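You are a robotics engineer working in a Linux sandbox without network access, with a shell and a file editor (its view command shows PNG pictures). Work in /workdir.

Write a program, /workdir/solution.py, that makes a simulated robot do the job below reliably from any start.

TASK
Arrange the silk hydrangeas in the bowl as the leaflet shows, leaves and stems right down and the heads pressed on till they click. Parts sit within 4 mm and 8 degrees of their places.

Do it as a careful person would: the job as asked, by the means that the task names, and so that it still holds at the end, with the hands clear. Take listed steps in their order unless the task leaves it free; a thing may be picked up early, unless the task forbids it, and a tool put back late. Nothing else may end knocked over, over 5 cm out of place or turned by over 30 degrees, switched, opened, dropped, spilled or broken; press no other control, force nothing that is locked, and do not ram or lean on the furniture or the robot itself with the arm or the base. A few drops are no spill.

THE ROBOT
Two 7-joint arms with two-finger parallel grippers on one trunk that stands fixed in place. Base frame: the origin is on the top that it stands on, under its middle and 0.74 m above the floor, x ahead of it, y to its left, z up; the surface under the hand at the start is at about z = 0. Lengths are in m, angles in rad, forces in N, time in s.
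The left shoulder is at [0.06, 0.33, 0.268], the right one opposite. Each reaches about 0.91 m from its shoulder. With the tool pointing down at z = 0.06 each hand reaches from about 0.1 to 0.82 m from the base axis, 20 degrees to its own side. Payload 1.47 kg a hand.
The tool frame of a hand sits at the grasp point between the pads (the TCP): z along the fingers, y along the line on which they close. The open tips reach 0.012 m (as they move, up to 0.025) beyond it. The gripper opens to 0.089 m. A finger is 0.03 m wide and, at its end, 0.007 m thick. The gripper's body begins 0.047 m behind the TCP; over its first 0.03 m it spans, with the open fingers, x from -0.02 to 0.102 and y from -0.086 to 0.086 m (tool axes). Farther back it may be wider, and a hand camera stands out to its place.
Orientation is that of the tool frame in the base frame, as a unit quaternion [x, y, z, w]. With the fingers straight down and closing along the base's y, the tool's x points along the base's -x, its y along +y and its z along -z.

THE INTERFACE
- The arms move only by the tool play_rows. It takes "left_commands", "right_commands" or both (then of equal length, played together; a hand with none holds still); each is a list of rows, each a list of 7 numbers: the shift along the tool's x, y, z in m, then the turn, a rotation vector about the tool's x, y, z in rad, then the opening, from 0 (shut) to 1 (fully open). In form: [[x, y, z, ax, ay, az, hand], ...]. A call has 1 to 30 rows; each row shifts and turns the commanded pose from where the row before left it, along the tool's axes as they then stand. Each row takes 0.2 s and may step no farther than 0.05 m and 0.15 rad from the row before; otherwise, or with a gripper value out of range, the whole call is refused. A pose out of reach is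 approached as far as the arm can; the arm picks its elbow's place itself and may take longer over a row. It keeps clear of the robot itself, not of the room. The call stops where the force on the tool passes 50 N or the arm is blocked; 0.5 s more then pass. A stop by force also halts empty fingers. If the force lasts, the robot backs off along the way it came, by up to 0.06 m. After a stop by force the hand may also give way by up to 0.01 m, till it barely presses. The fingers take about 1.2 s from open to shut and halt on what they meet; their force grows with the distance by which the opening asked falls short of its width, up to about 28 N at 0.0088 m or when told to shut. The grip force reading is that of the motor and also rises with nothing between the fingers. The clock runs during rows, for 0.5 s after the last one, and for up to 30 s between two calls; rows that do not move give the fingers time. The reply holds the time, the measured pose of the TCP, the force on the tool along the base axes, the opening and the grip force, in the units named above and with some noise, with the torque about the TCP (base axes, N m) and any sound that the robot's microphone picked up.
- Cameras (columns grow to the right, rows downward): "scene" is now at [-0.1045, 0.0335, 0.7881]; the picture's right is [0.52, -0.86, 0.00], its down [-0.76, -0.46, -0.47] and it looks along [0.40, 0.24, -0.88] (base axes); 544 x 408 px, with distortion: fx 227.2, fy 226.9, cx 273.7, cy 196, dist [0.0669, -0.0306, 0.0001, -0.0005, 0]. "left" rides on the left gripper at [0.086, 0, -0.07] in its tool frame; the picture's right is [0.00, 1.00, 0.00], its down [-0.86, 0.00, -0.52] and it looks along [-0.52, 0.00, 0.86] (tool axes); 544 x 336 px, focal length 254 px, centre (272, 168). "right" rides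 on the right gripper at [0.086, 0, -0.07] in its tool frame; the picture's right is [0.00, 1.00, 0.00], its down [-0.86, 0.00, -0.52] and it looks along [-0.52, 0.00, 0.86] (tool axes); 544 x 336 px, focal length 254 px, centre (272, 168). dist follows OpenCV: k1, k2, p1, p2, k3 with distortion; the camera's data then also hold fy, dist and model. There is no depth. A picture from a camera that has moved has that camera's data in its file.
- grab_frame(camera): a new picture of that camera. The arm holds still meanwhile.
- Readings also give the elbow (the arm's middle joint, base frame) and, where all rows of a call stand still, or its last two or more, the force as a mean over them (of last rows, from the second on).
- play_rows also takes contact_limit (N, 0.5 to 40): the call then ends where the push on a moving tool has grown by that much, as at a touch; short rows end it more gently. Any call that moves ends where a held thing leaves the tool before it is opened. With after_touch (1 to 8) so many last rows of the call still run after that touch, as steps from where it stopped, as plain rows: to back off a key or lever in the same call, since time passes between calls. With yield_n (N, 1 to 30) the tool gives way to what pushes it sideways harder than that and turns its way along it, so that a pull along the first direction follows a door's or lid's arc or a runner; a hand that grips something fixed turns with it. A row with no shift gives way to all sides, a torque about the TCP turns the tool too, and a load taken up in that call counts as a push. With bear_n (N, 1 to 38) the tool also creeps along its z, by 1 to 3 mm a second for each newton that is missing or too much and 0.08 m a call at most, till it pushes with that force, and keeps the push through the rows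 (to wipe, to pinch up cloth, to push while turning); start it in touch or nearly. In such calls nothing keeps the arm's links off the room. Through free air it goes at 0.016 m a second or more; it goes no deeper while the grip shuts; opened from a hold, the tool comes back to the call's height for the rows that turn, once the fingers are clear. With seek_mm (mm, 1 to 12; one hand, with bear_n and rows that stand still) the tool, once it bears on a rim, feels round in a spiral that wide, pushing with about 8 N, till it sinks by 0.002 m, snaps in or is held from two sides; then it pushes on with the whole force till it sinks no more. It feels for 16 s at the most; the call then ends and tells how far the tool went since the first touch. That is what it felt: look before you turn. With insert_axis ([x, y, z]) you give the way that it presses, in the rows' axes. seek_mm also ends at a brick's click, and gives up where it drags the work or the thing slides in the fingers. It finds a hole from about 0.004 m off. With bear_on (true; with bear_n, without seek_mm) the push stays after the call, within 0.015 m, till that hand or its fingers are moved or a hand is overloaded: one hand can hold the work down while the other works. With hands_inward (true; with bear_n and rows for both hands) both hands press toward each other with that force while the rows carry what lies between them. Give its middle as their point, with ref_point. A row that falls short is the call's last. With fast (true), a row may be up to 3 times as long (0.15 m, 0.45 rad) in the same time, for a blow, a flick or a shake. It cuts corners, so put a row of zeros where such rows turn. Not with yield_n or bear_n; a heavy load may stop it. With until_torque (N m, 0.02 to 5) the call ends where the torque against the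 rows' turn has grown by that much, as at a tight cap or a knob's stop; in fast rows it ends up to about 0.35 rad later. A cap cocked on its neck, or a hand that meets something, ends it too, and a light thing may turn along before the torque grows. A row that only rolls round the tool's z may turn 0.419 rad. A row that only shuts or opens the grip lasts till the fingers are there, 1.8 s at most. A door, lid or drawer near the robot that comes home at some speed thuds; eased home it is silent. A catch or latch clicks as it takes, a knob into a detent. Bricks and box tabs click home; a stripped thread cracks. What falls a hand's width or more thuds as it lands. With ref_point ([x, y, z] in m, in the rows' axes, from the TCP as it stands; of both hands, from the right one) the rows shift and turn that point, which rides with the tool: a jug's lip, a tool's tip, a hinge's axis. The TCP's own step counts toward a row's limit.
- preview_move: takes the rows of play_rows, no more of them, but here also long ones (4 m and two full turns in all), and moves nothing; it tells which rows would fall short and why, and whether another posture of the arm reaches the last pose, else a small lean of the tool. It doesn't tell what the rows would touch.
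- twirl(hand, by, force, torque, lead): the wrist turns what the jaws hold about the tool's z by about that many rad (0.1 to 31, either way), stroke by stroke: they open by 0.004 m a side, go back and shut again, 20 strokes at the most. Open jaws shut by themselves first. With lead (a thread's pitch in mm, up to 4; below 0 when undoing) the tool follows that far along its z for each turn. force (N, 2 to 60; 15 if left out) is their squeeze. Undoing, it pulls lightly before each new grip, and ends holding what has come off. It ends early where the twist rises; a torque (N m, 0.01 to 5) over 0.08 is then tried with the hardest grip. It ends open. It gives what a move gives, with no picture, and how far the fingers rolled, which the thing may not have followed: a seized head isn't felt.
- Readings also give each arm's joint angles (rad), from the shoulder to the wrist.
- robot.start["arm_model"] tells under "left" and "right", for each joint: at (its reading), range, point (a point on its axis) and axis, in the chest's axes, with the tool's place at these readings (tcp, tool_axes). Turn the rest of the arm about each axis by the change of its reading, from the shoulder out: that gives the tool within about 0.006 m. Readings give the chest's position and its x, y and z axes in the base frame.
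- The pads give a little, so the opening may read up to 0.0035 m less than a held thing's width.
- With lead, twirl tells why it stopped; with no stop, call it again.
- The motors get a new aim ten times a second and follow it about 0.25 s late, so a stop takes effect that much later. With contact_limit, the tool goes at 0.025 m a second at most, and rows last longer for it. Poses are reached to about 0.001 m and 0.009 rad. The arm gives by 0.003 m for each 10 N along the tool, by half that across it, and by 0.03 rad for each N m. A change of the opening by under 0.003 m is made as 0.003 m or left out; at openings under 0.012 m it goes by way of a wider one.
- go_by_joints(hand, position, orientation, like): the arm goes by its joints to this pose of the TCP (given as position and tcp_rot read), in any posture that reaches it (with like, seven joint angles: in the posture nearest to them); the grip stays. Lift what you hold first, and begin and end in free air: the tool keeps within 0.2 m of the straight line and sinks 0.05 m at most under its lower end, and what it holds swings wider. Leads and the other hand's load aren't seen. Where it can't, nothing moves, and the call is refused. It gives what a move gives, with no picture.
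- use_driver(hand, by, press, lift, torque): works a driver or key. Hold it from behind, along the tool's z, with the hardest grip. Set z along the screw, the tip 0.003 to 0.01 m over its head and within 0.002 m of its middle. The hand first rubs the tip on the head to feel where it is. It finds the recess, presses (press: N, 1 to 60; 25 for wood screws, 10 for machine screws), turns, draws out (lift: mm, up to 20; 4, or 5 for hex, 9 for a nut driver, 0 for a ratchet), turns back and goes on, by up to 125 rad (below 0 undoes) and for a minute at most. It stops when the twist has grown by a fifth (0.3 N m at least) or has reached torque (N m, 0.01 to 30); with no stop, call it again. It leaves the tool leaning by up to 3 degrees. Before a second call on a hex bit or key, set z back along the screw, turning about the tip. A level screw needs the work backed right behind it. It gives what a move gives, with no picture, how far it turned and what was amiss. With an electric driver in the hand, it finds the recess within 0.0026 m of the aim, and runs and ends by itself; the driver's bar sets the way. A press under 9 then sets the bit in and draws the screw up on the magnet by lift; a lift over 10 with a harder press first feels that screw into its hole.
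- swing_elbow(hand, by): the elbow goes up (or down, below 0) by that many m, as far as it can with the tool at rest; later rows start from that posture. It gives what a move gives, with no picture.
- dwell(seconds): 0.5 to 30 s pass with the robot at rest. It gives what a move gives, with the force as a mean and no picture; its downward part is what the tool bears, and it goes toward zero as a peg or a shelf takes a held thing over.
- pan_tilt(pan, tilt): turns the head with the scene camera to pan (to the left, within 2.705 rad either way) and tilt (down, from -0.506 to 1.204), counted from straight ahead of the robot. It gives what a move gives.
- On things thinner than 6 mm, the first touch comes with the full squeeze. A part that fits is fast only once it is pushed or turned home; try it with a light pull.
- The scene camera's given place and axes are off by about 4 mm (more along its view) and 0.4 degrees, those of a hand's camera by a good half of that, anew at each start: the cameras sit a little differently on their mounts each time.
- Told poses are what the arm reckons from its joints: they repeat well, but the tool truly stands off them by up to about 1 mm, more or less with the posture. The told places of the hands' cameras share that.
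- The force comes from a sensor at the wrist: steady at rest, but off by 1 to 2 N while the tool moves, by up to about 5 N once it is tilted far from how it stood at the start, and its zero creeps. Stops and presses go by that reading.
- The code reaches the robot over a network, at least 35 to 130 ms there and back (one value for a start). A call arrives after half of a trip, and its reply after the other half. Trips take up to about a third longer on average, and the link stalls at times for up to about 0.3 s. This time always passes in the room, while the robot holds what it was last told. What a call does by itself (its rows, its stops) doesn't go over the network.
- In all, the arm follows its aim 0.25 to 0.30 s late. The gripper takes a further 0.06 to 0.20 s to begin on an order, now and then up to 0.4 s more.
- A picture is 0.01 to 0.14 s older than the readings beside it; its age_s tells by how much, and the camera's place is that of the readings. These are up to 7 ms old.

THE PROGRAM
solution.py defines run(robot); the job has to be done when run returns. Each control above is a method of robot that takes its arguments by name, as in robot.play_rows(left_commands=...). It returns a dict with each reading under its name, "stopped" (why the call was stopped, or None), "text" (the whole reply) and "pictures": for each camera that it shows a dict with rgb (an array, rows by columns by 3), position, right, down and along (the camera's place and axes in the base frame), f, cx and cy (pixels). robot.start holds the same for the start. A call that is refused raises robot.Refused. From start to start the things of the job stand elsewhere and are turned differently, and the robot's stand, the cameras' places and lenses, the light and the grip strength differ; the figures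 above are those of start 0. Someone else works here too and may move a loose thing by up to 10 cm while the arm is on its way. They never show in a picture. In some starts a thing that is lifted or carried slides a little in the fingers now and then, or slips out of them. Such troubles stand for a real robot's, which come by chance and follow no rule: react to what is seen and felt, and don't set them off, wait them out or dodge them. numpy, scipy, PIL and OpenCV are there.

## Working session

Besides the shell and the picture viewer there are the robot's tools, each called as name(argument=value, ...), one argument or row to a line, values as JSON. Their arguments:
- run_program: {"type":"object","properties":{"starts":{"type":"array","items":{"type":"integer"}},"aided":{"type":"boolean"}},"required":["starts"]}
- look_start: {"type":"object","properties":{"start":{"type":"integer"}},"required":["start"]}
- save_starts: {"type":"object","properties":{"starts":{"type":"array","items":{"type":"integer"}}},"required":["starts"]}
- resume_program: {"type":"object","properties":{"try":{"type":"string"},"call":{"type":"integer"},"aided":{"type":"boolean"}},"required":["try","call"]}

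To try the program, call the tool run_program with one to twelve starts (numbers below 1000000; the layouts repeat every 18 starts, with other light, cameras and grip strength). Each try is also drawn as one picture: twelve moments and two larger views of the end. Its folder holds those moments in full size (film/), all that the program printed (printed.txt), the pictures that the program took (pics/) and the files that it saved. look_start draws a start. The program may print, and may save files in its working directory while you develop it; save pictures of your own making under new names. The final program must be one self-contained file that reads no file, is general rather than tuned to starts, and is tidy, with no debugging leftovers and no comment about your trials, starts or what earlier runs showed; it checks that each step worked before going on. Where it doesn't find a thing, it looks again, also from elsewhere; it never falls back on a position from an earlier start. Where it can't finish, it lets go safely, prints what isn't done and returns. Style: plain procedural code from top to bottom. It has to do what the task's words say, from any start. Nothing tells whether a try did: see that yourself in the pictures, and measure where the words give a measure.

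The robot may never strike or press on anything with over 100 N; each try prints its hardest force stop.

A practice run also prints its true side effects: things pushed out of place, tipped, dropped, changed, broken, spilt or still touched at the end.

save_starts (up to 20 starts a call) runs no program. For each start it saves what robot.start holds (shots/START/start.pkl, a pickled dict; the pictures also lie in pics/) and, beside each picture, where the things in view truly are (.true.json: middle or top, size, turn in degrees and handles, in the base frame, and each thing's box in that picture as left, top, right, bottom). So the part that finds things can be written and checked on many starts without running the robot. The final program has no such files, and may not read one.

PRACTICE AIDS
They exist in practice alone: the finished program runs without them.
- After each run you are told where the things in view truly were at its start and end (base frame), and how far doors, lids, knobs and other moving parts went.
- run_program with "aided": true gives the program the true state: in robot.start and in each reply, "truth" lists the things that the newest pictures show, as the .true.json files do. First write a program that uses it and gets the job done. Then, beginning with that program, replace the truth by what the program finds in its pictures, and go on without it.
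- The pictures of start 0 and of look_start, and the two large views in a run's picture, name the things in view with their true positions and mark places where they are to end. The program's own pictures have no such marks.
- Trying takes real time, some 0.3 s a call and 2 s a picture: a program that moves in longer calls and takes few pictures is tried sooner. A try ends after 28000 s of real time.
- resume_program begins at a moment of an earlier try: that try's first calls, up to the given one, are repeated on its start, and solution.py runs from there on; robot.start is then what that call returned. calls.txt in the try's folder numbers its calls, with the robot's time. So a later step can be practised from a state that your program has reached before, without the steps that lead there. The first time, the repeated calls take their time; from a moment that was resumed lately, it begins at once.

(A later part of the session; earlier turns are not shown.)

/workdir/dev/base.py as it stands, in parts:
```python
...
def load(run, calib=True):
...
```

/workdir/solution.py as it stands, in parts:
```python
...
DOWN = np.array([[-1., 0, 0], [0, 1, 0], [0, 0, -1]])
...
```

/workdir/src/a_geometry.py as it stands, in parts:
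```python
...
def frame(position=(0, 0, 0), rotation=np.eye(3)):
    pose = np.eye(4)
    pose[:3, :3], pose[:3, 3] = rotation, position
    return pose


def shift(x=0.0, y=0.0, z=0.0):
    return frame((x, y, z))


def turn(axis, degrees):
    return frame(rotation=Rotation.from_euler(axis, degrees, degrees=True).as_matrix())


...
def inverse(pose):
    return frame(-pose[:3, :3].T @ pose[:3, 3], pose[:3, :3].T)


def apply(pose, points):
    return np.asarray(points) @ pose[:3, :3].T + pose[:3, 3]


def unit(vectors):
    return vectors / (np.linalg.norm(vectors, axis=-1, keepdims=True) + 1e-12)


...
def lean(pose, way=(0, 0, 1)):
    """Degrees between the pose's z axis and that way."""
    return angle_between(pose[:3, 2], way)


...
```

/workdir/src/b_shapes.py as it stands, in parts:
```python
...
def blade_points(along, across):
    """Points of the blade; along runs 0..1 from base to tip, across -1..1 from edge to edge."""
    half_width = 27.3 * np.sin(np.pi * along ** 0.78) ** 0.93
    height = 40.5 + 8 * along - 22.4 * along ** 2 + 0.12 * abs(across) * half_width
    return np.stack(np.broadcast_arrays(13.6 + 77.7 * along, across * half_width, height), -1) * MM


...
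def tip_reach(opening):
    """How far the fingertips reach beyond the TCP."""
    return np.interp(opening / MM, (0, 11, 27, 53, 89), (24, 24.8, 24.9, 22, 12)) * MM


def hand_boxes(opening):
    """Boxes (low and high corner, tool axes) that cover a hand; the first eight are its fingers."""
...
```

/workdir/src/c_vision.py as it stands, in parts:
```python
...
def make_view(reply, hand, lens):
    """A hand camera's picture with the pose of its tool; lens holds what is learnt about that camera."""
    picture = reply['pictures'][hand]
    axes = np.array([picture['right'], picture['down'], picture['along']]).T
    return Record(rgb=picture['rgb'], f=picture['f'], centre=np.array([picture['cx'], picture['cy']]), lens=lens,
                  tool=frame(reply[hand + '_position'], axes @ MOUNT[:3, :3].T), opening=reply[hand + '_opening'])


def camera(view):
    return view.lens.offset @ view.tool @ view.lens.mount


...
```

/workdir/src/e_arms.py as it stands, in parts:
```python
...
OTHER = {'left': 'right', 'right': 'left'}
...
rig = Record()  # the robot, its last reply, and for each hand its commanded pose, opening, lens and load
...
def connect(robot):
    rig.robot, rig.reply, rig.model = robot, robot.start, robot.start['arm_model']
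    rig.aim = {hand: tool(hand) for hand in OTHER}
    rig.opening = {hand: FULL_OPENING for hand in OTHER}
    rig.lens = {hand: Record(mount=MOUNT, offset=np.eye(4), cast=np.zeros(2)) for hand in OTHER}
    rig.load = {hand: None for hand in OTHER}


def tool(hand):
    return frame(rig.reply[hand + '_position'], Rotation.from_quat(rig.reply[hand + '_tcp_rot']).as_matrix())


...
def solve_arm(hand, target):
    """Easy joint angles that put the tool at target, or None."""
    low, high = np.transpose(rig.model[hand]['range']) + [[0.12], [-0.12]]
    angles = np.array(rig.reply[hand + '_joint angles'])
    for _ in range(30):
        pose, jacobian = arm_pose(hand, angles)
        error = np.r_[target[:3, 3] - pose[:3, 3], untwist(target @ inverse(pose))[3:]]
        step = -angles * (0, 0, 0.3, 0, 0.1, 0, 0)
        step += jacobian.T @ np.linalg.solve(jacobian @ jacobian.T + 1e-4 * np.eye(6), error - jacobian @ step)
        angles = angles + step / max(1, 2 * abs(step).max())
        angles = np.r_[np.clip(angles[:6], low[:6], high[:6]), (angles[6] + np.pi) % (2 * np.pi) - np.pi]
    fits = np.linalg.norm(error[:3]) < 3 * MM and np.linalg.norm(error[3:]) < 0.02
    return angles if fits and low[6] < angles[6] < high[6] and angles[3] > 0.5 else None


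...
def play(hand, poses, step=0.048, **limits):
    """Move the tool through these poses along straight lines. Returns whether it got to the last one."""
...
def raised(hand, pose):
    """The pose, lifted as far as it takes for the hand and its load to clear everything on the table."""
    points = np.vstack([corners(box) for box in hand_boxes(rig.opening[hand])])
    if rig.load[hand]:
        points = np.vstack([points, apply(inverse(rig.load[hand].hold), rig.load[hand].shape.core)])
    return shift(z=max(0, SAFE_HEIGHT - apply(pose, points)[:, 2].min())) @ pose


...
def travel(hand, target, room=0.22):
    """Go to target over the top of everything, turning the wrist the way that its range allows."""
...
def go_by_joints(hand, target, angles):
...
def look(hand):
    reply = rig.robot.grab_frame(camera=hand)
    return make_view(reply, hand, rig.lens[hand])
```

```bash
cd /workdir; python3 - <<'EOF'
s=open('src/e_arms.py').read()
s=s.replace("+ [[0.12], [-0.12]]","+ [[0.04], [-0.04]]").replace("low[6] < angles[6] < high[6] and angles[3] > 0.5","abs(angles[6]) < high[6] - 0.08 and angles[3] > 0.5")
open('src/e_arms.py','w').write(s)
EOF
cat > src/f_grasps.py <<'EOF'


# ---------------------------------------------------------------- ways to hold a part

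EDGEWISE = frame(rotation=[[0, 0, -1], [-1, 0, 0], [0, 1, 0]])  # comes from +x and closes along z
SIDEWAYS = turn('y', -90)  # comes from +x and closes along y


def grasp(place, beyond, width, opening, final=False, cost=0):
    """A pinch at place (part frame, tool axes) with the fingertips going beyond it; lengths in mm.

    hold is the tool's pose in the part's frame; a final grasp is one with which the part can be put in."""
    pinch = shift(z=tip_reach(width * MM) - beyond * MM)
    return Record(hold=place @ inverse(pinch), pinch=pinch, width=width * MM, opening=opening * MM, final=final, cost=cost)


def leaf_grasps():
    grasps = [grasp(shift(-4 * MM, 0, 34 * MM) @ turn('y', pivot) @ DOWN, 6, 11, 27, True, abs(pivot) / 20)
              for pivot in (0, -10, 10, -20)]
    for along, bearings in ((0.42, (90, -90, 110, -110, 65, -65)), (0.62, (70, -70, 40, -40)), (0.7, (0,))):
        middle = frame(blade_points(along, 0.4) * (1, 0, 1)) @ turn('y', 33 * along - 6)
        grasps += [grasp(middle @ turn('z', bearing) @ shift(x=12 * MM * along / 0.42 if bearing else 0) @ EDGEWISE @ turn('z', roll),
                         8 + 20 * (along - 0.42), 2, 24, cost=along - 0.42)
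                   for bearing in bearings for roll in (0, 180)]
    return grasps + [grasp(shift(z=8 * MM) @ turn('z', roll), 7, 4 if roll % 180 else 11, 26, cost=0.5) for roll in range(0, 360, 90)]


def stem_grasps(length):
    grasps = [grasp(shift(z=length - 13.5 * MM) @ turn('z', spin) @ DOWN, 15.5, 12, 27, True) for spin in range(0, 360, 30)]
    grasps += [grasp(shift(z=z) @ turn('z', spin) @ SIDEWAYS @ turn('z', roll), 2.5, width, 26, cost=spin % 180 / 200)
               for z, width in ((13 * MM, 7), (length - 12 * MM, 12)) for spin in range(0, 360, 45) for roll in (0, 180)]
    return grasps + [grasp(shift(z=10 * MM) @ turn('z', roll), 10, 7, 26) for roll in range(0, 360, 90)]


def head_grasps():
    centre = shift(z=25 * MM)
    grasps = [grasp(centre @ turn('z', spin) @ DOWN, 5, 52, 66, True) for spin in range(0, 360, 15)]
    return grasps + [grasp(centre @ turn('z', spin) @ turn('y', tilt) @ DOWN @ turn('z', roll), 5, 52, 70)
                     for spin in range(0, 360, 45) for tilt in (90, 135) for roll in range(0, 360, 90)]


GRASPS = {LEAF.name: leaf_grasps()}
GRASPS.update({stem.name: stem_grasps(stem.length) for stem in (LONG_STEM, SHORT_STEM)})
GRASPS.update({head.name: head_grasps() for head in (WHITE_HEAD, BLUE_HEAD, PINK_HEAD)})


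def clearance(pose, opening, points):
    """The least distance from a hand to these points; below zero if one lies inside it."""
    boxes, local = hand_boxes(opening), apply(inverse(pose), points)
    local = local[np.hypot(local[:, 0], local[:, 1]) < 0.14, None]
    outside = np.maximum(boxes[:, 0] - local, local - boxes[:, 1])
    return np.min(np.linalg.norm(np.maximum(outside, 0), axis=-1) + np.minimum(outside.max(-1), 0), initial=0.05)


def hand_points(pose, opening):
    shares = np.indices((3, 3, 4)).reshape(3, -1).T / (2, 2, 3)
    return apply(pose, np.vstack([low + shares * (high - low) for low, high in hand_boxes(opening)]))


def hands_apart(a, a_opening, b, b_opening):
    return min(clearance(a, a_opening, hand_points(b, b_opening)), clearance(b, b_opening, hand_points(a, a_opening)))


def meeting_place(holds):
    """A pose for a part, in the air, at which both hands can reach their holds on it; None if there is none."""
    left, right = holds['left'][:3, 2], holds['right'][:3, 2]
    across = unit(right - left)
    up = unit(np.cross(across, np.cross(across, left + right + 0.01 * holds['left'][:3, 0])))
    level = frame(rotation=[np.cross(across, up), across, up]) @ frame(-(holds['left'][:3, 3] + holds['right'][:3, 3]) / 2)
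    for swing in (0, 30, -30, 60, -60, 90, -90, 135, -135, 180):
        for yaw in (0, 25, -25):
            pose = shift(0.38, 0, 0.2) @ turn('z', yaw) @ turn('y', swing) @ level
            for hand in OTHER:
                pose = raised(hand, pose @ holds[hand]) @ inverse(holds[hand])
            if all(lean(pose @ hold) > 75 and solve_arm(hand, pose @ hold) is not None
                   and solve_arm(hand, pose @ hold @ shift(z=-0.08)) is not None for hand, hold in holds.items()):
                return pose
    return None
EOF
cat > dev/x1.py <<'EOF'
import os, time, builtins, traceback
np.set_printoptions(precision=2, suppress=True, linewidth=200)
OUT=[]
def print(*a): OUT.append(' '.join(str(x) for x in a))
def extra():
    return [l[:230] for l in rig.reply['text'].split('\n') if not l.startswith(('t:', 'left_', 'right_', 'chest', 'head pan'))]
def case(name, shape, gl, gr, first):
    holds={'left':gl.hold,'right':gr.hold}; G={'left':gl,'right':gr}; second=OTHER[first]
    print(name,'apart',hands_apart(gl.hold,gl.opening,gr.hold,gr.opening)*1000)
    P=meeting_place(holds)
    if P is None: print('  no place'); return
    rig.opening[first]=G[first].width; rig.opening[second]=G[second].opening
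    t0=rig.reply['t']
    try:
        travel(first,P@holds[first],0.3); print('  first',rig.reply['t']-t0,np.array(rig.reply[first+'_joint angles']),solve_arm(first,P@holds[first]))
        travel(second,P@holds[second]@shift(z=-0.08),-1); print('  second',rig.reply['t']-t0,np.array(rig.reply[second+'_joint angles']),solve_arm(second,P@holds[second]))
    except Trouble as e: print('  TROUBLE',e,extra()); return
    for back in (0.04,0.02,0.01,0):
        ok=play(second,[P@holds[second]@shift(z=-back)],contact_limit=8)
        print('  back',back,ok,np.array(gap(tool(second),P@holds[second]@shift(z=-back)))*(1000,1),np.array(gap(tool(first),P@holds[first]))*(1000,1),extra())
    look(second)
    play(second,[P@holds[second]@shift(z=-0.08)])
def pairs(shape, fl, fr):
    G=GRASPS[shape.name]
    return [(a,b) for a in G if fl(a) for b in G if fr(b) and hands_apart(a.hold,a.opening,b.hold,b.opening)>0.004]
def job(robot):
    connect(robot); k=int(os.getcwd().split('start')[-1])%6
    r=robot.grab_frame(camera='left'); print(list(r.keys()))
    G=GRASPS['leaf']
    if k==0:
        for i in (4,5,6): case('blade%d'%i,LEAF,G[0],G[i],'right')
    if k==1:
        for i in (7,24,25): case('blade%d'%i,LEAF,G[0],G[i],'left')
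    if k==2:
        for i in (26,27,28): case('peg%d'%i,LEAF,G[0],G[i],'right')
    if k==3:
        G=GRASPS['short stem']
        for i,j in ((3,12),(0,13),(0,45)): case('stem%d %d'%(i,j),SHORT_STEM,G[i],G[j],'right')
    if k==4:
        P=pairs(WHITE_HEAD,lambda a:a is GRASPS['white head'][0],lambda b:not b.final); print(len(P))
        for a,b in (P[0],P[len(P)//2],P[-1]): case('head',WHITE_HEAD,a,b,'right')
    if k==5:
        for hand,y in (('right',-0.2),('left',0.3)):
          for yaw in (180,40,320):
            T=shift(0.35,y,0.3)@turn('z',yaw)@DOWN; t0=rig.reply['t']
            ok=go_by_joints(hand,T,solve_arm(hand,T)); print('joints',yaw,ok,rig.reply['t']-t0,gap(T,tool(hand)),np.array(rig.reply[hand+'_joint angles']),extra())
          for yaw in (180,40,320):
            T=shift(0.35,y,0.3)@turn('z',yaw)@DOWN; t0=rig.reply['t']
            travel(hand,T); print('travel',yaw,rig.reply['t']-t0,gap(T,tool(hand)),np.array(rig.reply[hand+'_joint angles']),extra())
def run(robot):
    try: job(robot)
    except Exception: print(traceback.format_exc())
    open('out.txt','w').write('\n'.join(OUT))
EOF
cat src/[abcef]_*.py dev/x1.py > solution.py
python3 - <<'EOF'
import pickle
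exec(open('/workdir/solution.py').read())
d=pickle.load(open('/workdir/shots/0/start.pkl','rb'))
connect(Record(start=d))
G=GRASPS['leaf']
for i,g in enumerate(G[4:],4):
    P=meeting_place({'left':G[0].hold,'right':g.hold})
    builtins.print(i,(g.hold@g.pinch)[:3,3]*1000,g.hold[:3,2],'%.0f'%(1000*hands_apart(G[0].hold,G[0].opening,g.hold,g.opening)),None if P is None else ((P@G[0].hold)[:3,2:].T.ravel(),(P@g.hold)[:3,2]))
G=GRASPS['short stem']
for i,j in ((3,12),(0,12),(0,13),(3,13),(0,44),(0,45)): builtins.print(i,j,hands_apart(G[i].hold,G[i].opening,G[j].hold,G[j].opening))
EOF
```

```text
4 [46.23 12.   41.22] [-0. -1.  0.] 18 (array([ 0.29, -0.64, -0.71,  0.4 ,  0.02,  0.21]), array([-0.3 ,  0.64, -0.71]))
5 [46.23 12.   41.22] [-0. -1.  0.] 18 (array([-0.  , -0.71, -0.71,  0.41,  0.01,  0.21]), array([-0.  ,  0.71, -0.71]))
6 [ 46.23 -12.    41.22] [-0.  1.  0.] 18 (array([ 0.3 , -0.64, -0.71,  0.35,  0.  ,  0.21]), array([-0.29,  0.64, -0.71]))
7 [ 46.23 -12.    41.22] [-0.  1.  0.] 18 (array([ 0.3 , -0.64, -0.71,  0.35,  0.  ,  0.21]), array([-0.29,  0.64, -0.71]))
8 [42.17 11.28 41.78] [ 0.34 -0.94 -0.05] -2 (array([ 0.29, -0.63, -0.72,  0.4 ,  0.02,  0.22]), array([-0.3 ,  0.62, -0.72]))
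9 [42.17 11.28 41.78] [ 0.34 -0.94 -0.05] -5 (array([-0.  , -0.69, -0.72,  0.4 ,  0.01,  0.22]), array([-0.  ,  0.69, -0.72]))
10 [ 42.17 -11.28  41.78] [ 0.34  0.94 -0.05] -5 (array([ 0.3 , -0.62, -0.72,  0.36, -0.  ,  0.22]), array([-0.29,  0.63, -0.72]))
11 [ 42.17 -11.28  41.78] [ 0.34  0.94 -0.05] -2 (array([ 0.3 , -0.62, -0.72,  0.36, -0.  ,  0.22]), array([-0.29,  0.63, -0.72]))
12 [51.26 10.88 40.53] [-0.42 -0.91  0.06] 21 (array([ 0.3 , -0.66, -0.69,  0.39,  0.03,  0.22]), array([-0.31,  0.66, -0.69]))
13 [51.26 10.88 40.53] [-0.42 -0.91  0.06] 21 (array([-0.  , -0.73, -0.69,  0.4 ,  0.02,  0.22]), array([-0.  ,  0.73, -0.69]))
14 [ 51.26 -10.88  40.53] [-0.42  0.91  0.06] 21 (array([ 0.31, -0.66, -0.69,  0.35,  0.01,  0.22]), array([-0.3 ,  0.66, -0.69]))
15 [ 51.26 -10.88  40.53] [-0.42  0.91  0.06] 21 (array([ 0.  , -0.73, -0.69,  0.36,  0.02,  0.22]), array([ 0.  ,  0.73, -0.69]))
16 [67.64 16.65 36.44] [-0.33 -0.94  0.09] 35 (array([-0.  , -0.74, -0.68,  0.41,  0.02,  0.22]), array([-0.  ,  0.74, -0.68]))
17 [67.64 16.65 36.44] [-0.33 -0.94  0.09] 35 (array([-0.  , -0.74, -0.68,  0.41,  0.02,  0.22]), array([-0.  ,  0.74, -0.68]))
18 [ 67.64 -16.65  36.44] [-0.33  0.94  0.09] 35 (array([ 0.32, -0.67, -0.68,  0.34,  0.01,  0.22]), array([-0.31,  0.67, -0.68]))
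19 [ 67.64 -16.65  36.44] [-0.33  0.94  0.09] 35 (array([ 0.  , -0.74, -0.68,  0.35,  0.02,  0.22]), array([ 0.  ,  0.74, -0.68]))
20 [74.91 11.39 34.56] [-0.74 -0.64  0.19] 41 (array([-0.  , -0.77, -0.64,  0.4 ,  0.03,  0.21]), array([-0.  ,  0.77, -0.64]))
21 [74.91 11.39 34.56] [-0.74 -0.64  0.19] 41 (array([-0.  , -0.77, -0.64,  0.4 ,  0.03,  0.21]), array([-0.  ,  0.77, -0.64]))
22 [ 74.91 -11.39  34.56] [-0.74  0.64  0.19] 41 (array([ 0.33, -0.7 , -0.64,  0.35,  0.02,  0.21]), array([-0.32,  0.7 , -0.64]))
23 [ 74.91 -11.39  34.56] [-0.74  0.64  0.19] 41 (array([ 0.  , -0.77, -0.64,  0.36,  0.03,  0.21]), array([ 0.  ,  0.77, -0.64]))
24 [67.99  0.   36.05] [-0.96  0.    0.29] 38 (array([ 0.34, -0.73, -0.59,  0.37,  0.03,  0.22]), array([-0.34,  0.73, -0.59]))
25 [67.99  0.   36.05] [-0.96  0.    0.29] 38 (array([-0.  , -0.8 , -0.59,  0.38,  0.03,  0.22]), array([ 0.  ,  0.8 , -0.59]))
26 [0. 0. 8.] [0. 0. 1.] 13 (array([ 0.  , -1.  ,  0.  ,  0.38,  0.03,  0.28]), array([0., 1., 0.]))
27 [0. 0. 8.] [0. 0. 1.] 12 (array([ 0.  , -1.  ,  0.  ,  0.38,  0.03,  0.28]), array([0., 1., 0.]))
28 [0. 0. 8.] [0. 0. 1.] 13 (array([ 0.  , -1.  ,  0.  ,  0.38,  0.03,  0.28]), array([0., 1., 0.]))
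29 [0. 0. 8.] [0. 0. 1.] 12 (array([ 0.  , -1.  ,  0.  ,  0.38,  0.03,  0.28]), array([0., 1., 0.]))
3 12 0.011906250000000004
0 12 0.01190625000000001
0 13 0.011906250000000007
3 13 0.01190625000000001
0 44 0.019521590909090912
0 45 0.019521590909090912
```

run_program(
  starts=[0,1,2,3,22,23],
)

```text
start 0: the program ran to its end; ended at 21 s after 9 calls; force stops 0; side effects: none; picture: runs/009_start0/film.png
truly, at the start (base frame, m): hydrangea leaf middle [0.407, 0.05, 0.027], turned -1.0 degrees; hydrangea leaf middle [0.373, -0.032, 0.038], turned 180.0 degrees; hydrangea leaf middle [0.373, -0.096, 0.038], turned 180.0 degrees; hydrangea leaf middle [0.261, 0.032, 0.038], turned 180.0 degrees; hydrangea leaf middle [0.261, -0.032, 0.038], turned 180.0 degrees; hydrangea leaf middle [0.244, -0.133, 0.019], turned 30.0 degrees; long stem middle [0.402, 0.098, 0.07], turned -90.0 degrees; short stem middle [0.222, 0.098, 0.052], turned -90.0 degrees; short stem middle [0.252, 0.098, 0.052], turned -90.0 degrees; short stem middle [0.282, 0.098, 0.052], turned -90.0 degrees; short stem middle [0.312, 0.098, 0.052], turned -90.0 degrees; short stem middle [0.342, 0.098, 0.052], turned -90.0 degrees; short stem middle [0.372, 0.098, 0.052], turned -90.0 degrees; pink hydrangea head middle [0.322, 0.583, 0.049], turned -90.0 degrees; blue hydrangea head middle [0.402, 0.583, 0.049], turned -90.0 degrees; white hydrangea head middle [0.322, 0.663, 0.049], turned -90.0 degrees
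truly, at the end (base frame, m): hydrangea leaf middle [0.407, 0.05, 0.027], turned -1.0 degrees; hydrangea leaf middle [0.373, -0.032, 0.038], turned 180.0 degrees; hydrangea leaf middle [0.373, -0.096, 0.038], turned 180.0 degrees; hydrangea leaf middle [0.261, 0.032, 0.038], turned 180.0 degrees; hydrangea leaf middle [0.261, -0.032, 0.038], turned 180.0 degrees; hydrangea leaf middle [0.244, -0.133, 0.019], turned 30.0 degrees; long stem middle [0.402, 0.098, 0.07], turned -90.0 degrees; short stem middle [0.222, 0.098, 0.052], turned -90.0 degrees; short stem middle [0.252, 0.098, 0.052], turned -90.0 degrees; short stem middle [0.282, 0.098, 0.052], turned -90.0 degrees; short stem middle [0.312, 0.098, 0.052], turned -90.0 degrees; short stem middle [0.342, 0.098, 0.052], turned -90.0 degrees; short stem middle [0.372, 0.098, 0.052], turned -90.0 degrees; pink hydrangea head middle [0.322, 0.583, 0.049], turned -90.0 degrees; white hydrangea head middle [0.242, 0.663, 0.049], turned -90.0 degrees; blue hydrangea head middle [0.402, 0.583, 0.049], turned -90.0 degrees

start 1: the program ran to its end; ended at 20 s after 9 calls; force stops 0; side effects: none; picture: runs/009_start1/film.png
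truly, at the start (base frame, m): hydrangea leaf middle [0.373, 0.032, 0.038], turned 180.0 degrees; hydrangea leaf middle [0.373, -0.032, 0.038], turned 180.0 degrees; hydrangea leaf middle [0.373, -0.096, 0.038], turned 180.0 degrees; hydrangea leaf middle [0.261, 0.032, 0.038], turned 180.0 degrees; hydrangea leaf middle [0.261, -0.032, 0.038], turned 180.0 degrees; hydrangea leaf middle [0.261, -0.096, 0.038], turned 180.0 degrees; long stem middle [0.402, 0.098, 0.07], turned -90.0 degrees; short stem middle [0.222, 0.098, 0.052], turned -90.0 degrees; short stem middle [0.252, 0.098, 0.052], turned -90.0 degrees; short stem middle [0.282, 0.098, 0.052], turned -90.0 degrees; short stem middle [0.312, 0.098, 0.052], turned -90.0 degrees; short stem middle [0.342, 0.098, 0.052], turned -90.0 degrees; short stem middle [0.372, 0.098, 0.052], turned -90.0 degrees; pink hydrangea head middle [0.322, 0.583, 0.049], turned -90.0 degrees; blue hydrangea head middle [0.402, 0.583, 0.049], turned -90.0 degrees; white hydrangea head middle [0.322, 0.663, 0.049], turned -90.0 degrees
truly, at the end (base frame, m): hydrangea leaf middle [0.373, 0.032, 0.038], turned 180.0 degrees; hydrangea leaf middle [0.373, -0.032, 0.038], turned 180.0 degrees; hydrangea leaf middle [0.373, -0.096, 0.038], turned 180.0 degrees; hydrangea leaf middle [0.261, 0.032, 0.038], turned 180.0 degrees; hydrangea leaf middle [0.261, -0.032, 0.038], turned 180.0 degrees; hydrangea leaf middle [0.261, -0.096, 0.038], turned 180.0 degrees; long stem middle [0.402, 0.098, 0.07], turned -90.0 degrees; short stem middle [0.222, 0.098, 0.052], turned -90.0 degrees; short stem middle [0.252, 0.098, 0.052], turned -90.0 degrees; short stem middle [0.282, 0.098, 0.052], turned -90.0 degrees; short stem middle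 [0.312, 0.098, 0.052], turned -90.0 degrees; short stem middle [0.342, 0.098, 0.052], turned -90.0 degrees; short stem middle [0.372, 0.098, 0.052], turned -90.0 degrees; pink hydrangea head middle [0.322, 0.583, 0.049], turned -90.0 degrees; blue hydrangea head middle [0.402, 0.583, 0.049], turned -90.0 degrees; white hydrangea head middle [0.322, 0.663, 0.049], turned -90.0 degrees

start 2: the program ran to its end; ended at 15 s after 8 calls; force stops 0; side effects: none; picture: runs/009_start2/film.png
truly, at the start (base frame, m): hydrangea leaf middle [0.373, 0.032, 0.038], turned 180.0 degrees; hydrangea leaf middle [0.373, -0.032, 0.038], turned 180.0 degrees; hydrangea leaf middle [0.373, -0.096, 0.038], turned 180.0 degrees; hydrangea leaf middle [0.261, 0.032, 0.038], turned 180.0 degrees; hydrangea leaf middle [0.261, -0.032, 0.038], turned 180.0 degrees; hydrangea leaf middle [0.261, -0.096, 0.038], turned 180.0 degrees; long stem middle [0.402, 0.098, 0.07], turned -90.0 degrees; short stem middle [0.222, 0.098, 0.052], turned -90.0 degrees; short stem middle [0.252, 0.098, 0.052], turned -90.0 degrees; short stem middle [0.282, 0.098, 0.052], turned -90.0 degrees; short stem middle [0.312, 0.098, 0.052], turned -90.0 degrees; short stem middle [0.342, 0.098, 0.052], turned -90.0 degrees; short stem middle [0.372, 0.098, 0.052], turned -90.0 degrees; pink hydrangea head middle [0.322, 0.583, 0.049], turned -90.0 degrees; white hydrangea head middle [0.242, 0.663, 0.049], turned -90.0 degrees; blue hydrangea head middle [0.402, 0.583, 0.049], turned -90.0 degrees
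truly, at the end (base frame, m): hydrangea leaf middle [0.373, 0.032, 0.038], turned 180.0 degrees; hydrangea leaf middle [0.373, -0.032, 0.038], turned 180.0 degrees; hydrangea leaf middle [0.373, -0.096, 0.038], turned 180.0 degrees; hydrangea leaf middle [0.261, 0.032, 0.038], turned 180.0 degrees; hydrangea leaf middle [0.261, -0.032, 0.038], turned 180.0 degrees; hydrangea leaf middle [0.261, -0.096, 0.038], turned 180.0 degrees; long stem middle [0.402, 0.098, 0.07], turned -90.0 degrees; short stem middle [0.222, 0.098, 0.052], turned -90.0 degrees; short stem middle [0.252, 0.098, 0.052], turned -90.0 degrees; short stem middle [0.282, 0.098, 0.052], turned -90.0 degrees; short stem middle [0.312, 0.098, 0.052], turned -90.0 degrees; short stem middle [0.342, 0.098, 0.052], turned -90.0 degrees; short stem middle [0.372, 0.098, 0.052], turned -90.0 degrees; pink hydrangea head middle [0.322, 0.583, 0.049], turned -90.0 degrees; blue hydrangea head middle [0.402, 0.583, 0.049], turned -90.0 degrees; white hydrangea head middle [0.322, 0.503, 0.049], turned -90.0 degrees

start 3: the program ran to its end; ended at 16 s after 9 calls; force stops 0; side effects: none; picture: runs/009_start3/film.png
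truly, at the start (base frame, m): hydrangea leaf middle [0.373, 0.032, 0.038], turned 180.0 degrees; hydrangea leaf middle [0.373, -0.032, 0.038], turned 180.0 degrees; hydrangea leaf middle [0.373, -0.096, 0.038], turned 180.0 degrees; hydrangea leaf middle [0.261, 0.032, 0.038], turned 180.0 degrees; hydrangea leaf middle [0.261, -0.032, 0.038], turned 180.0 degrees; hydrangea leaf middle [0.261, -0.096, 0.038], turned 180.0 degrees; long stem middle [0.402, 0.098, 0.07], turned -90.0 degrees; short stem middle [0.222, 0.098, 0.052], turned -90.0 degrees; short stem middle [0.252, 0.098, 0.052], turned -90.0 degrees; short stem middle [0.282, 0.098, 0.052], turned -90.0 degrees; short stem middle [0.312, 0.098, 0.052], turned -90.0 degrees; short stem middle [0.342, 0.098, 0.052], turned -90.0 degrees; short stem middle [0.372, 0.098, 0.052], turned -90.0 degrees; pink hydrangea head middle [0.322, 0.583, 0.049], turned -90.0 degrees; white hydrangea head middle [0.242, 0.663, 0.049], turned -90.0 degrees; blue hydrangea head middle [0.402, 0.583, 0.049], turned -90.0 degrees
truly, at the end (base frame, m): hydrangea leaf middle [0.373, 0.032, 0.038], turned 180.0 degrees; hydrangea leaf middle [0.373, -0.032, 0.038], turned 180.0 degrees; hydrangea leaf middle [0.373, -0.096, 0.038], turned 180.0 degrees; hydrangea leaf middle [0.261, 0.032, 0.038], turned 180.0 degrees; hydrangea leaf middle [0.261, -0.032, 0.038], turned 180.0 degrees; hydrangea leaf middle [0.261, -0.096, 0.038], turned 180.0 degrees; long stem middle [0.402, 0.098, 0.07], turned -90.0 degrees; short stem middle [0.222, 0.098, 0.052], turned -90.0 degrees; short stem middle [0.252, 0.098, 0.052], turned -90.0 degrees; short stem middle [0.282, 0.098, 0.052], turned -90.0 degrees; short stem middle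 [0.312, 0.098, 0.052], turned -90.0 degrees; short stem middle [0.342, 0.098, 0.052], turned -90.0 degrees; short stem middle [0.372, 0.098, 0.052], turned -90.0 degrees; pink hydrangea head middle [0.322, 0.583, 0.049], turned -90.0 degrees; blue hydrangea head middle [0.402, 0.583, 0.049], turned -90.0 degrees; white hydrangea head middle [0.322, 0.663, 0.049], turned -90.0 degrees

start 22: the program ran to its end; ended at 15 s after 8 calls; force stops 0; side effects: none; picture: runs/009_start22/film.png
truly, at the start (base frame, m): hydrangea leaf middle [0.373, 0.032, 0.038], turned -180.0 degrees; hydrangea leaf middle [0.373, -0.032, 0.038], turned -180.0 degrees; hydrangea leaf middle [0.486, -0.053, 0.023], turned -103.0 degrees; hydrangea leaf middle [0.261, 0.032, 0.038], turned -180.0 degrees; hydrangea leaf middle [0.261, -0.032, 0.038], turned -180.0 degrees; hydrangea leaf middle [0.261, -0.096, 0.038], turned -180.0 degrees; long stem middle [0.402, 0.098, 0.07], turned -90.0 degrees; short stem middle [0.312, 0.098, 0.052], turned -90.0 degrees; short stem middle [0.342, 0.098, 0.052], turned -90.0 degrees; short stem middle [0.372, 0.098, 0.052], turned -90.0 degrees; pink hydrangea head middle [0.322, 0.583, 0.049], turned -90.0 degrees; blue hydrangea head middle [0.402, 0.583, 0.049], turned -90.0 degrees; white hydrangea head middle [0.322, 0.663, 0.049], turned -90.0 degrees; white hydrangea head middle [0.322, 0.503, 0.049], turned -90.0 degrees; purple face cloth middle [0.606, -0.021, 0.027], its own corners [[0.63, 0.092, 0.003], [0.665, -0.027, 0.005], [0.569, -0.134, 0.003], [0.666, 0.002, 0.039]], 22% lying open; flower bowl middle [0.297, 0.288, 0.046], turned -90.0 degrees
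truly, at the end (base frame, m): hydrangea leaf middle [0.373, 0.032, 0.038], turned -180.0 degrees; hydrangea leaf middle [0.373, -0.032, 0.038], turned -180.0 degrees; hydrangea leaf middle [0.486, -0.053, 0.023], turned -103.0 degrees; hydrangea leaf middle [0.261, 0.032, 0.038], turned -180.0 degrees; hydrangea leaf middle [0.261, -0.032, 0.038], turned -180.0 degrees; hydrangea leaf middle [0.261, -0.096, 0.038], turned -180.0 degrees; long stem middle [0.402, 0.098, 0.07], turned -90.0 degrees; short stem middle [0.222, 0.098, 0.052], turned -90.0 degrees; short stem middle [0.252, 0.098, 0.052], turned -90.0 degrees; short stem middle [0.282, 0.098, 0.052], turned -90.0 degrees; short stem middle [0.312, 0.098, 0.052], turned -90.0 degrees; short stem middle [0.342, 0.098, 0.052], turned -90.0 degrees; short stem middle [0.372, 0.098, 0.052], turned -90.0 degrees; pink hydrangea head middle [0.322, 0.583, 0.049], turned -90.0 degrees; white hydrangea head middle [0.242, 0.663, 0.049], turned -90.0 degrees; blue hydrangea head middle [0.402, 0.583, 0.049], turned -90.0 degrees

start 23: the program ran to its end; ended at 53 s after 13 calls; force stops 0; side effects: none; picture: runs/009_start23/film.png
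truly, at the start (base frame, m): hydrangea leaf middle [0.47, 0.058, 0.016], turned 169.0 degrees; hydrangea leaf middle [0.373, -0.032, 0.038], turned 180.0 degrees; hydrangea leaf middle [0.373, -0.096, 0.038], turned 180.0 degrees; hydrangea leaf middle [0.261, 0.032, 0.038], turned 180.0 degrees; hydrangea leaf middle [0.261, -0.032, 0.038], turned 180.0 degrees; hydrangea leaf middle [0.261, -0.096, 0.038], turned 180.0 degrees; long stem middle [0.402, 0.098, 0.07], turned -90.0 degrees; short stem middle [0.312, 0.098, 0.052], turned -90.0 degrees; short stem middle [0.342, 0.098, 0.052], turned -90.0 degrees; short stem middle [0.372, 0.098, 0.052], turned -90.0 degrees; pink hydrangea head middle [0.322, 0.583, 0.049], turned -90.0 degrees; white hydrangea head middle [0.242, 0.663, 0.049], turned -90.0 degrees; blue hydrangea head middle [0.402, 0.583, 0.049], turned -90.0 degrees; white hydrangea head middle [0.322, 0.663, 0.049], turned -90.0 degrees; blue hydrangea head middle [0.242, 0.503, 0.049], turned -90.0 degrees; blue hydrangea head middle [0.242, 0.583, 0.049], turned -90.0 degrees
truly, at the end (base frame, m): hydrangea leaf middle [0.47, 0.058, 0.016], turned 169.0 degrees; hydrangea leaf middle [0.373, -0.032, 0.038], turned 180.0 degrees; hydrangea leaf middle [0.373, -0.096, 0.038], turned 180.0 degrees; hydrangea leaf middle [0.261, 0.032, 0.038], turned 180.0 degrees; hydrangea leaf middle [0.261, -0.032, 0.038], turned 180.0 degrees; hydrangea leaf middle [0.261, -0.096, 0.038], turned 180.0 degrees; long stem middle [0.402, 0.098, 0.07], turned -90.0 degrees; pink hydrangea head middle [0.322, 0.583, 0.049], turned -90.0 degrees; white hydrangea head middle [0.242, 0.663, 0.049], turned -90.0 degrees; blue hydrangea head middle [0.402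, 0.583, 0.049], turned -90.0 degrees; white hydrangea head middle [0.322, 0.663, 0.049], turned -90.0 degrees; blue hydrangea head middle [0.242, 0.503, 0.049], turned -90.0 degrees; white hydrangea head middle [0.322, 0.503, 0.049], turned -90.0 degrees; blue hydrangea head middle [0.242, 0.583, 0.049], turned -90.0 degrees; flower bowl middle [0.297, 0.288, 0.046], turned -90.0 degrees; flower work board middle [0.357, 0.288, 0.019], turned -90.0 degrees
```

```bash
cd /workdir; for s in 0 1 2 3 22 23; do echo "== $s"; cut -c1-330 runs/009_start$s/out.txt | tail -n +$([ $s = 0 ] && echo 1 || echo 2); echo; done
```

```text
== 0
['stopped', 'text', 'taken', 'pictures']
blade4 apart 18.08162089876933
  first 10.4 [ 0.38 -0.12  0.06  2.32  0.89  1.15  2.54] [ 0.47 -0.12 -0.03  2.32  0.88  1.14  2.54]
  second 15.2 [ 0.61 -0.65 -0.03  2.75  0.85  0.49  0.38] [ 0.93 -0.32 -0.17  2.63  1.22  0.24  0.06]
  back 0.04 True [0.97 0.34] [0.76 0.41] ["left joints allow a turn about the tool's z of: [4.887, -2.967]"]
  back 0.02 True [0.48 0.27] [0.76 0.41] ["left joints allow a turn about the tool's z of: [4.887, -2.967]"]
  back 0.01 True [0.54 0.41] [0.76 0.41] ["left joints allow a turn about the tool's z of: [4.887, -2.967]"]
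  back 0 True [0.45 0.39] [0.76 0.41] ["left joints allow a turn about the tool's z of: [5.061, -2.967]"]
Traceback (most recent call last):
  File "solution.py", line 644, in run
    try: job(robot)
         ~~~^^^^^^^
  File "solution.py", line 624, in job
    for i in (4,5,6): case('blade%d'%i,LEAF,G[0],G[i],'right')
                      ~~~~^^^^^^^^^^^^^^^^^^^^^^^^^^^^^^^^^^^^
  File "solution.py", line 614, in case
    look(second)
    ~~~~^^^^^^^^
  File "solution.py", line 515, in look
    return make_view(reply, hand, rig.lens[hand])
  File "solution.py", line 209, in make_view
    tool=frame(reply[hand + '_position'], axes @ MOUNT[:3, :3].T), opening=reply[hand + '_opening'])
               ~~~~~^^^^^^^^^^^^^^^^^^^^
KeyError: 'left_position'

== 1
blade7 apart 18.08162089876933
  first 7.4 [-0.38 -0.16  0.79  2.33  0.99  1.2   2.58] [ 0.46 -0.11 -0.02  2.35  0.91  1.11  2.63]
  second 14.4 [ 0.14 -0.71  0.35  2.69  1.11  0.75  0.34] [ 0.94 -0.36 -0.18  2.64  1.1   0.23  0.3 ]
  back 0.04 True [0.15 0.18] [0.3  0.17] ["right joints allow a turn about the tool's z of: [2.793, -5.061]"]
  back 0.02 True [1.24 0.18] [0.3  0.17] ["right joints allow a turn about the tool's z of: [2.793, -3.316]"]
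  back 0.01 True [0.49 0.18] [0.3  0.17] ["right joints allow a turn about the tool's z of: [2.793, -3.316]"]
  back 0 True [0.33 0.18] [0.3  0.17] ["right joints allow a turn about the tool's z of: [2.967, -3.142]"]
Traceback (most recent call last):
  File "solution.py", line 644, in run
    try: job(robot)
         ~~~^^^^^^^
  File "solution.py", line 626, in job
    for i in (7,24,25): case('blade%d'%i,LEAF,G[0],G[i],'left')
                        ~~~~^^^^^^^^^^^^^^^^^^^^^^^^^^^^^^^^^^^
  File "solution.py", line 614, in case
    look(second)
    ~~~~^^^^^^^^
  File "solution.py", line 515, in look
    return make_view(reply, hand, rig.lens[hand])
  File "solution.py", line 209, in make_view
    tool=frame(reply[hand + '_position'], axes @ MOUNT[:3, :3].T), opening=reply[hand + '_opening'])
               ~~~~~^^^^^^^^^^^^^^^^^^^^
KeyError: 'right_position'

== 2
peg26 apart 12.806250000000006
  first 4.0 [ 0.35 -0.16 -0.16  2.63  1.71  1.43 -2.48] [ 0.22 -0.16 -0.04  2.63  1.72  1.45 -2.48]
  second 9.0 [-0.68 -0.19  0.56  2.65  1.53  1.73  0.65] [ 0.21 -0.15 -0.03  2.63  1.72  1.45  0.64]
  back 0.04 True [0.85 0.16] [0.81 0.23] ["left joints allow a turn about the tool's z of: [3.665, -2.269]"]
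  back 0.02 True [0.51 0.36] [0.83 0.23] ["left joints allow a turn about the tool's z of: [3.665, -2.269]"]
  back 0.01 True [0.78 0.25] [0.83 0.23] ["left joints allow a turn about the tool's z of: [3.665, -2.269]"]
  back 0 True [0.42 0.25] [0.83 0.23] ["left joints allow a turn about the tool's z of: [3.665, -2.269]"]
Traceback (most recent call last):
  File "solution.py", line 644, in run
    try: job(robot)
         ~~~^^^^^^^
  File "solution.py", line 628, in job
    for i in (26,27,28): case('peg%d'%i,LEAF,G[0],G[i],'right')
                         ~~~~^^^^^^^^^^^^^^^^^^^^^^^^^^^^^^^^^^
  File "solution.py", line 614, in case
    look(second)
    ~~~~^^^^^^^^
  File "solution.py", line 515, in look
    return make_view(reply, hand, rig.lens[hand])
  File "solution.py", line 209, in make_view
    tool=frame(reply[hand + '_position'], axes @ MOUNT[:3, :3].T), opening=reply[hand + '_opening'])
               ~~~~~^^^^^^^^^^^^^^^^^^^^
KeyError: 'left_position'

== 3
stem3 12 apart 11.906250000000004
  first 6.6 [ 0.73 -0.34  0.1   2.69  1.48  0.24 -1.68] [ 0.96 -0.33 -0.12  2.69  1.44  0.17 -1.68]
  second 9.6 [-0.43 -0.1   0.65  2.14  0.84  1.4   2.62] [ 0.41 -0.03 -0.    2.26  0.89  1.14  2.62]
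  back 0.04 True [0.31 0.19] [0.54 0.5 ] ["left joints allow a turn about the tool's z of: [5.585, -0.349]"]
  back 0.02 True [0.49 0.16] [0.49 0.5 ] ["left joints allow a turn about the tool's z of: [5.585, -0.349]"]
  back 0.01 True [1.04 0.37] [0.54 0.5 ] ["left joints allow a turn about the tool's z of: [5.585, -0.349]"]
  back 0 True [1.12 0.26] [0.46 0.5 ] ["left joints allow a turn about the tool's z of: [5.585, -0.349]"]
Traceback (most recent call last):
  File "solution.py", line 644, in run
    try: job(robot)
         ~~~^^^^^^^
  File "solution.py", line 631, in job
    for i,j in ((3,12),(0,13),(0,45)): case('stem%d %d'%(i,j),SHORT_STEM,G[i],G[j],'right')
                                       ~~~~^^^^^^^^^^^^^^^^^^^^^^^^^^^^^^^^^^^^^^^^^^^^^^^^
  File "solution.py", line 614, in case
    look(second)
    ~~~~^^^^^^^^
  File "solution.py", line 515, in look
    return make_view(reply, hand, rig.lens[hand])
  File "solution.py", line 209, in make_view
    tool=frame(reply[hand + '_position'], axes @ MOUNT[:3, :3].T), opening=reply[hand + '_opening'])
               ~~~~~^^^^^^^^^^^^^^^^^^^^
KeyError: 'left_position'

== 22
12
head apart 11.111538461538437
  first 5.4 [ 0.58 -0.24 -0.01  2.52  1.11  0.73 -0.25] [ 0.65 -0.24 -0.08  2.52  1.09  0.71 -0.24]
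  second 8.9 [-0.01 -0.45  0.33  2.5   1.06  1.09  1.34] [ 0.64 -0.24 -0.07  2.52  1.1   0.71  1.33]
  back 0.04 True [0.28 0.18] [0.67 0.27] ["left joints allow a turn about the tool's z of: [4.363, -1.745]"]
  back 0.02 True [0.54 0.12] [0.67 0.14] ["left joints allow a turn about the tool's z of: [4.363, -1.745]"]
  back 0.01 True [0.56 0.26] [0.76 0.14] ["left joints allow a turn about the tool's z of: [4.363, -1.745]"]
  back 0 True [0.27 0.33] [0.67 0.14] ["left joints allow a turn about the tool's z of: [4.363, -1.745]"]
Traceback (most recent call last):
  File "solution.py", line 644, in run
    try: job(robot)
         ~~~^^^^^^^
  File "solution.py", line 634, in job
    for a,b in (P[0],P[len(P)//2],P[-1]): case('head',WHITE_HEAD,a,b,'right')
                                          ~~~~^^^^^^^^^^^^^^^^^^^^^^^^^^^^^^^
  File "solution.py", line 614, in case
    look(second)
    ~~~~^^^^^^^^
  File "solution.py", line 515, in look
    return make_view(reply, hand, rig.lens[hand])
  File "solution.py", line 209, in make_view
    tool=frame(reply[hand + '_position'], axes @ MOUNT[:3, :3].T), opening=reply[hand + '_opening'])
               ~~~~~^^^^^^^^^^^^^^^^^^^^
KeyError: 'left_position'

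== 23
joints 180 True 3.9 (np.float64(0.0007483314773547653), np.float64(0.3437736457600319)) [ 0.4  -0.56  0.02  2.34  0.01  1.35  0.41] []
joints 40 True 3.5000000000000004 (np.float64(0.0005099019513592872), np.float64(0.25655580477440026)) [ 0.31 -0.55  0.09  2.34  0.04  1.36  2.82] []
joints 320 True 6.199999999999999 (np.float64(0.00033166247903550406), np.float64(0.25669031288588)) [ 0.41 -0.55  0.01  2.34  0.01  1.35 -2.03] []
travel 180 4.6 (np.float64(0.000300000000000004), np.float64(0.2806902870644389)) [-0.13 -0.62  0.42  2.33  0.25  1.39  0.17] ["right joints allow a turn about the tool's z of: [4.014, -4.887]"]
travel 40 4.699999999999999 (np.float64(0.0004690415759823568), np.float64(0.5930187616028891)) [-0.76 -0.92  0.78  2.29  0.59  1.59  2.25] ["right joints allow a turn about the tool's z of: [1.571, -6.283]"]
travel 320 8.400000000000002 (np.float64(0.0005000000000000152), np.float64(0.2027958511695811)) [ 0.44 -0.56 -0.01  2.34 -0.01  1.35 -2.01] ["right joints allow a turn about the tool's z of: [6.283, -2.443]"]
joints 180 True 2.599999999999998 (np.float64(0.0004898979485566497), np.float64(0.16205682887044087)) [ 0.06 -0.65  0.04  2.4   0.02  1.39  0.08] []
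joints 40 True 3.5 (np.float64(0.00036055512754634147), np.float64(0.34417523308833436)) [ 0.14 -0.65 -0.03  2.4  -0.02  1.39 -2.32] []
joints 320 True 6.200000000000003 (np.float64(0.00031622776601680373), np.float64(0.16731228368690915)) [ 0.09 -0.65  0.01  2.4   0.01  1.39  2.54] []
travel 180 4.600000000000001 (np.float64(0.0007071067811865796), np.float64(0.2806902870644475)) [ 0.7  -0.73 -0.43  2.39 -0.28  1.44  0.41] ["left joints allow a turn about the tool's z of: [4.712, -4.363]"]
travel 40 4.699999999999996 (np.float64(0.00040000000000001146), np.float64(0.5588329874776953)) [ 1.34 -1.07 -0.74  2.35 -0.65  1.7  -1.61] ["left joints allow a turn about the tool's z of: [2.269, -6.283]"]
Traceback (most recent call last):
  File "solution.py", line 644, in run
    try: job(robot)
         ~~~^^^^^^^
  File "solution.py", line 642, in job
    travel(hand,T); print('travel',yaw,rig.reply['t']-t0,gap(T,tool(hand)),np.array(rig.reply[hand+'_joint angles']),extra())
    ~~~~~~^^^^^^^^
  File "solution.py", line 495, in travel
    raise Trouble(f'the {hand} hand cannot get there')
<run_path>.Trouble: the left hand cannot get there
```

```bash
cd /workdir; tail -4 runs/009_start23/calls.txt | cut -c1-600; python3 - <<'EOF'
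import glob,pickle
for f in sorted(glob.glob('/workdir/src/[abce]_*.py')): exec(open(f).read())
np.set_printoptions(precision=2,suppress=True)
d=pickle.load(open('/workdir/shots/5/start.pkl','rb'))
connect(Record(start=d))
rig.reply['left_joint angles']=[ 1.34,-1.07,-0.74 , 2.35, -0.65,  1.7 , -1.61]
print(solve_arm('left',shift(0.35,0.3,0.3)@turn('z',320)@DOWN))
for run in ('007_start22','007_start23','008_start1'):
  L=pickle.load(open(f'runs/{run}/log.pkl','rb'))
  for h in OTHER:
    D=[]
    for l in L:
        if l['cam']==h:
            v=make_view(dict(l['read'],pictures={h:l['pic']}),h,rig.lens[h]); D.append(np.array(l['pic']['position'])-camera(v)[:3,3])
    print(run,h,np.mean(D,0)*1000,np.std(D,0)*1000,len(D))
for s in (4,5,1):
  d=pickle.load(open(f'/workdir/shots/{s}/start.pkl','rb'))
  print([ (np.array(d['pictures'][h]['position'])-camera(make_view(d,h,rig.lens[h]))[:3,3])*1000 for h in OTHER])
EOF
```

```text
10 37.4 s go_by_joints
11 43.6 s go_by_joints
12 48.2 s play_rows
13 52.9 s play_rows
None
007_start22 left [ 0.22  0.83 -0.23] [0.25 0.32 0.27] 43
007_start22 right [-0.44  0.34  0.31] [0.31 0.22 0.17] 9
007_start23 left [ 0.7   0.27 -0.28] [0.23 0.3  0.29] 43
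007_start23 right [0.1  0.16 0.31] [0.31 0.22 0.22] 9
008_start1 left [-0.3   0.5  -0.17] [0.23 0.19 0.16] 14
008_start1 right [-0.33 -0.05  0.3 ] [0.22 0.14 0.07] 22
[array([ 1.04,  0.49, -0.54]), array([0.09, 0.57, 0.39])]
[array([ 0.65,  0.97, -0.56]), array([-0.21,  0.24, -0.13])]
[array([-0.25,  0.91, -0.15]), array([ 0.03, -0.18,  0.23])]
```

```bash
cd /workdir; python3 - <<'EOF'
import glob,pickle
for f in sorted(glob.glob('/workdir/src/[abce]_*.py')): exec(open(f).read().replace("        angles = angles + step / max","        print(angles,np.linalg.norm(error)) if DBG and _%3==0 else 0\n        angles = angles + step / max"))
np.set_printoptions(precision=2,suppress=True)
d=pickle.load(open('/workdir/shots/5/start.pkl','rb'))
connect(Record(start=d)); DBG=1
rig.reply['left_joint angles']=[ 1.34,-1.07,-0.74 , 2.35, -0.65,  1.7 , -1.61]
print(solve_arm('left',shift(0.35,0.3,0.3)@turn('z',320)@DOWN))
EOF
```

```text
[ 1.34 -1.07 -0.74  2.35 -0.65  1.7  -1.61] 1.395816872959813
[ 1.63 -1.32 -0.77  2.31 -0.8   1.92 -2.79] 0.00048705049535903623
[ 1.61 -1.3  -0.77  2.31 -0.79  1.9  -2.8 ] 7.25784355945067e-05
[ 1.59 -1.27 -0.77  2.31 -0.78  1.88 -2.82] 7.000200270186872e-05
[ 1.55 -1.25 -0.77  2.32 -0.76  1.85 -2.85] 6.925898305416253e-05
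[ 1.51 -1.21 -0.77  2.32 -0.74  1.82 -2.88] 7.6761002557988e-05
[ 1.46 -1.16 -0.77  2.33 -0.71  1.78 -2.92] 0.00010395591630775037
[ 1.39 -1.1  -0.76  2.34 -0.67  1.73 -2.98] 0.00016178162959450248
[ 1.3  -1.04 -0.73  2.35 -0.62  1.67 -3.04] 0.00025816827435511564
[ 1.19 -0.96 -0.7   2.36 -0.55  1.6  -3.12] 0.00039347716566872943
None
```

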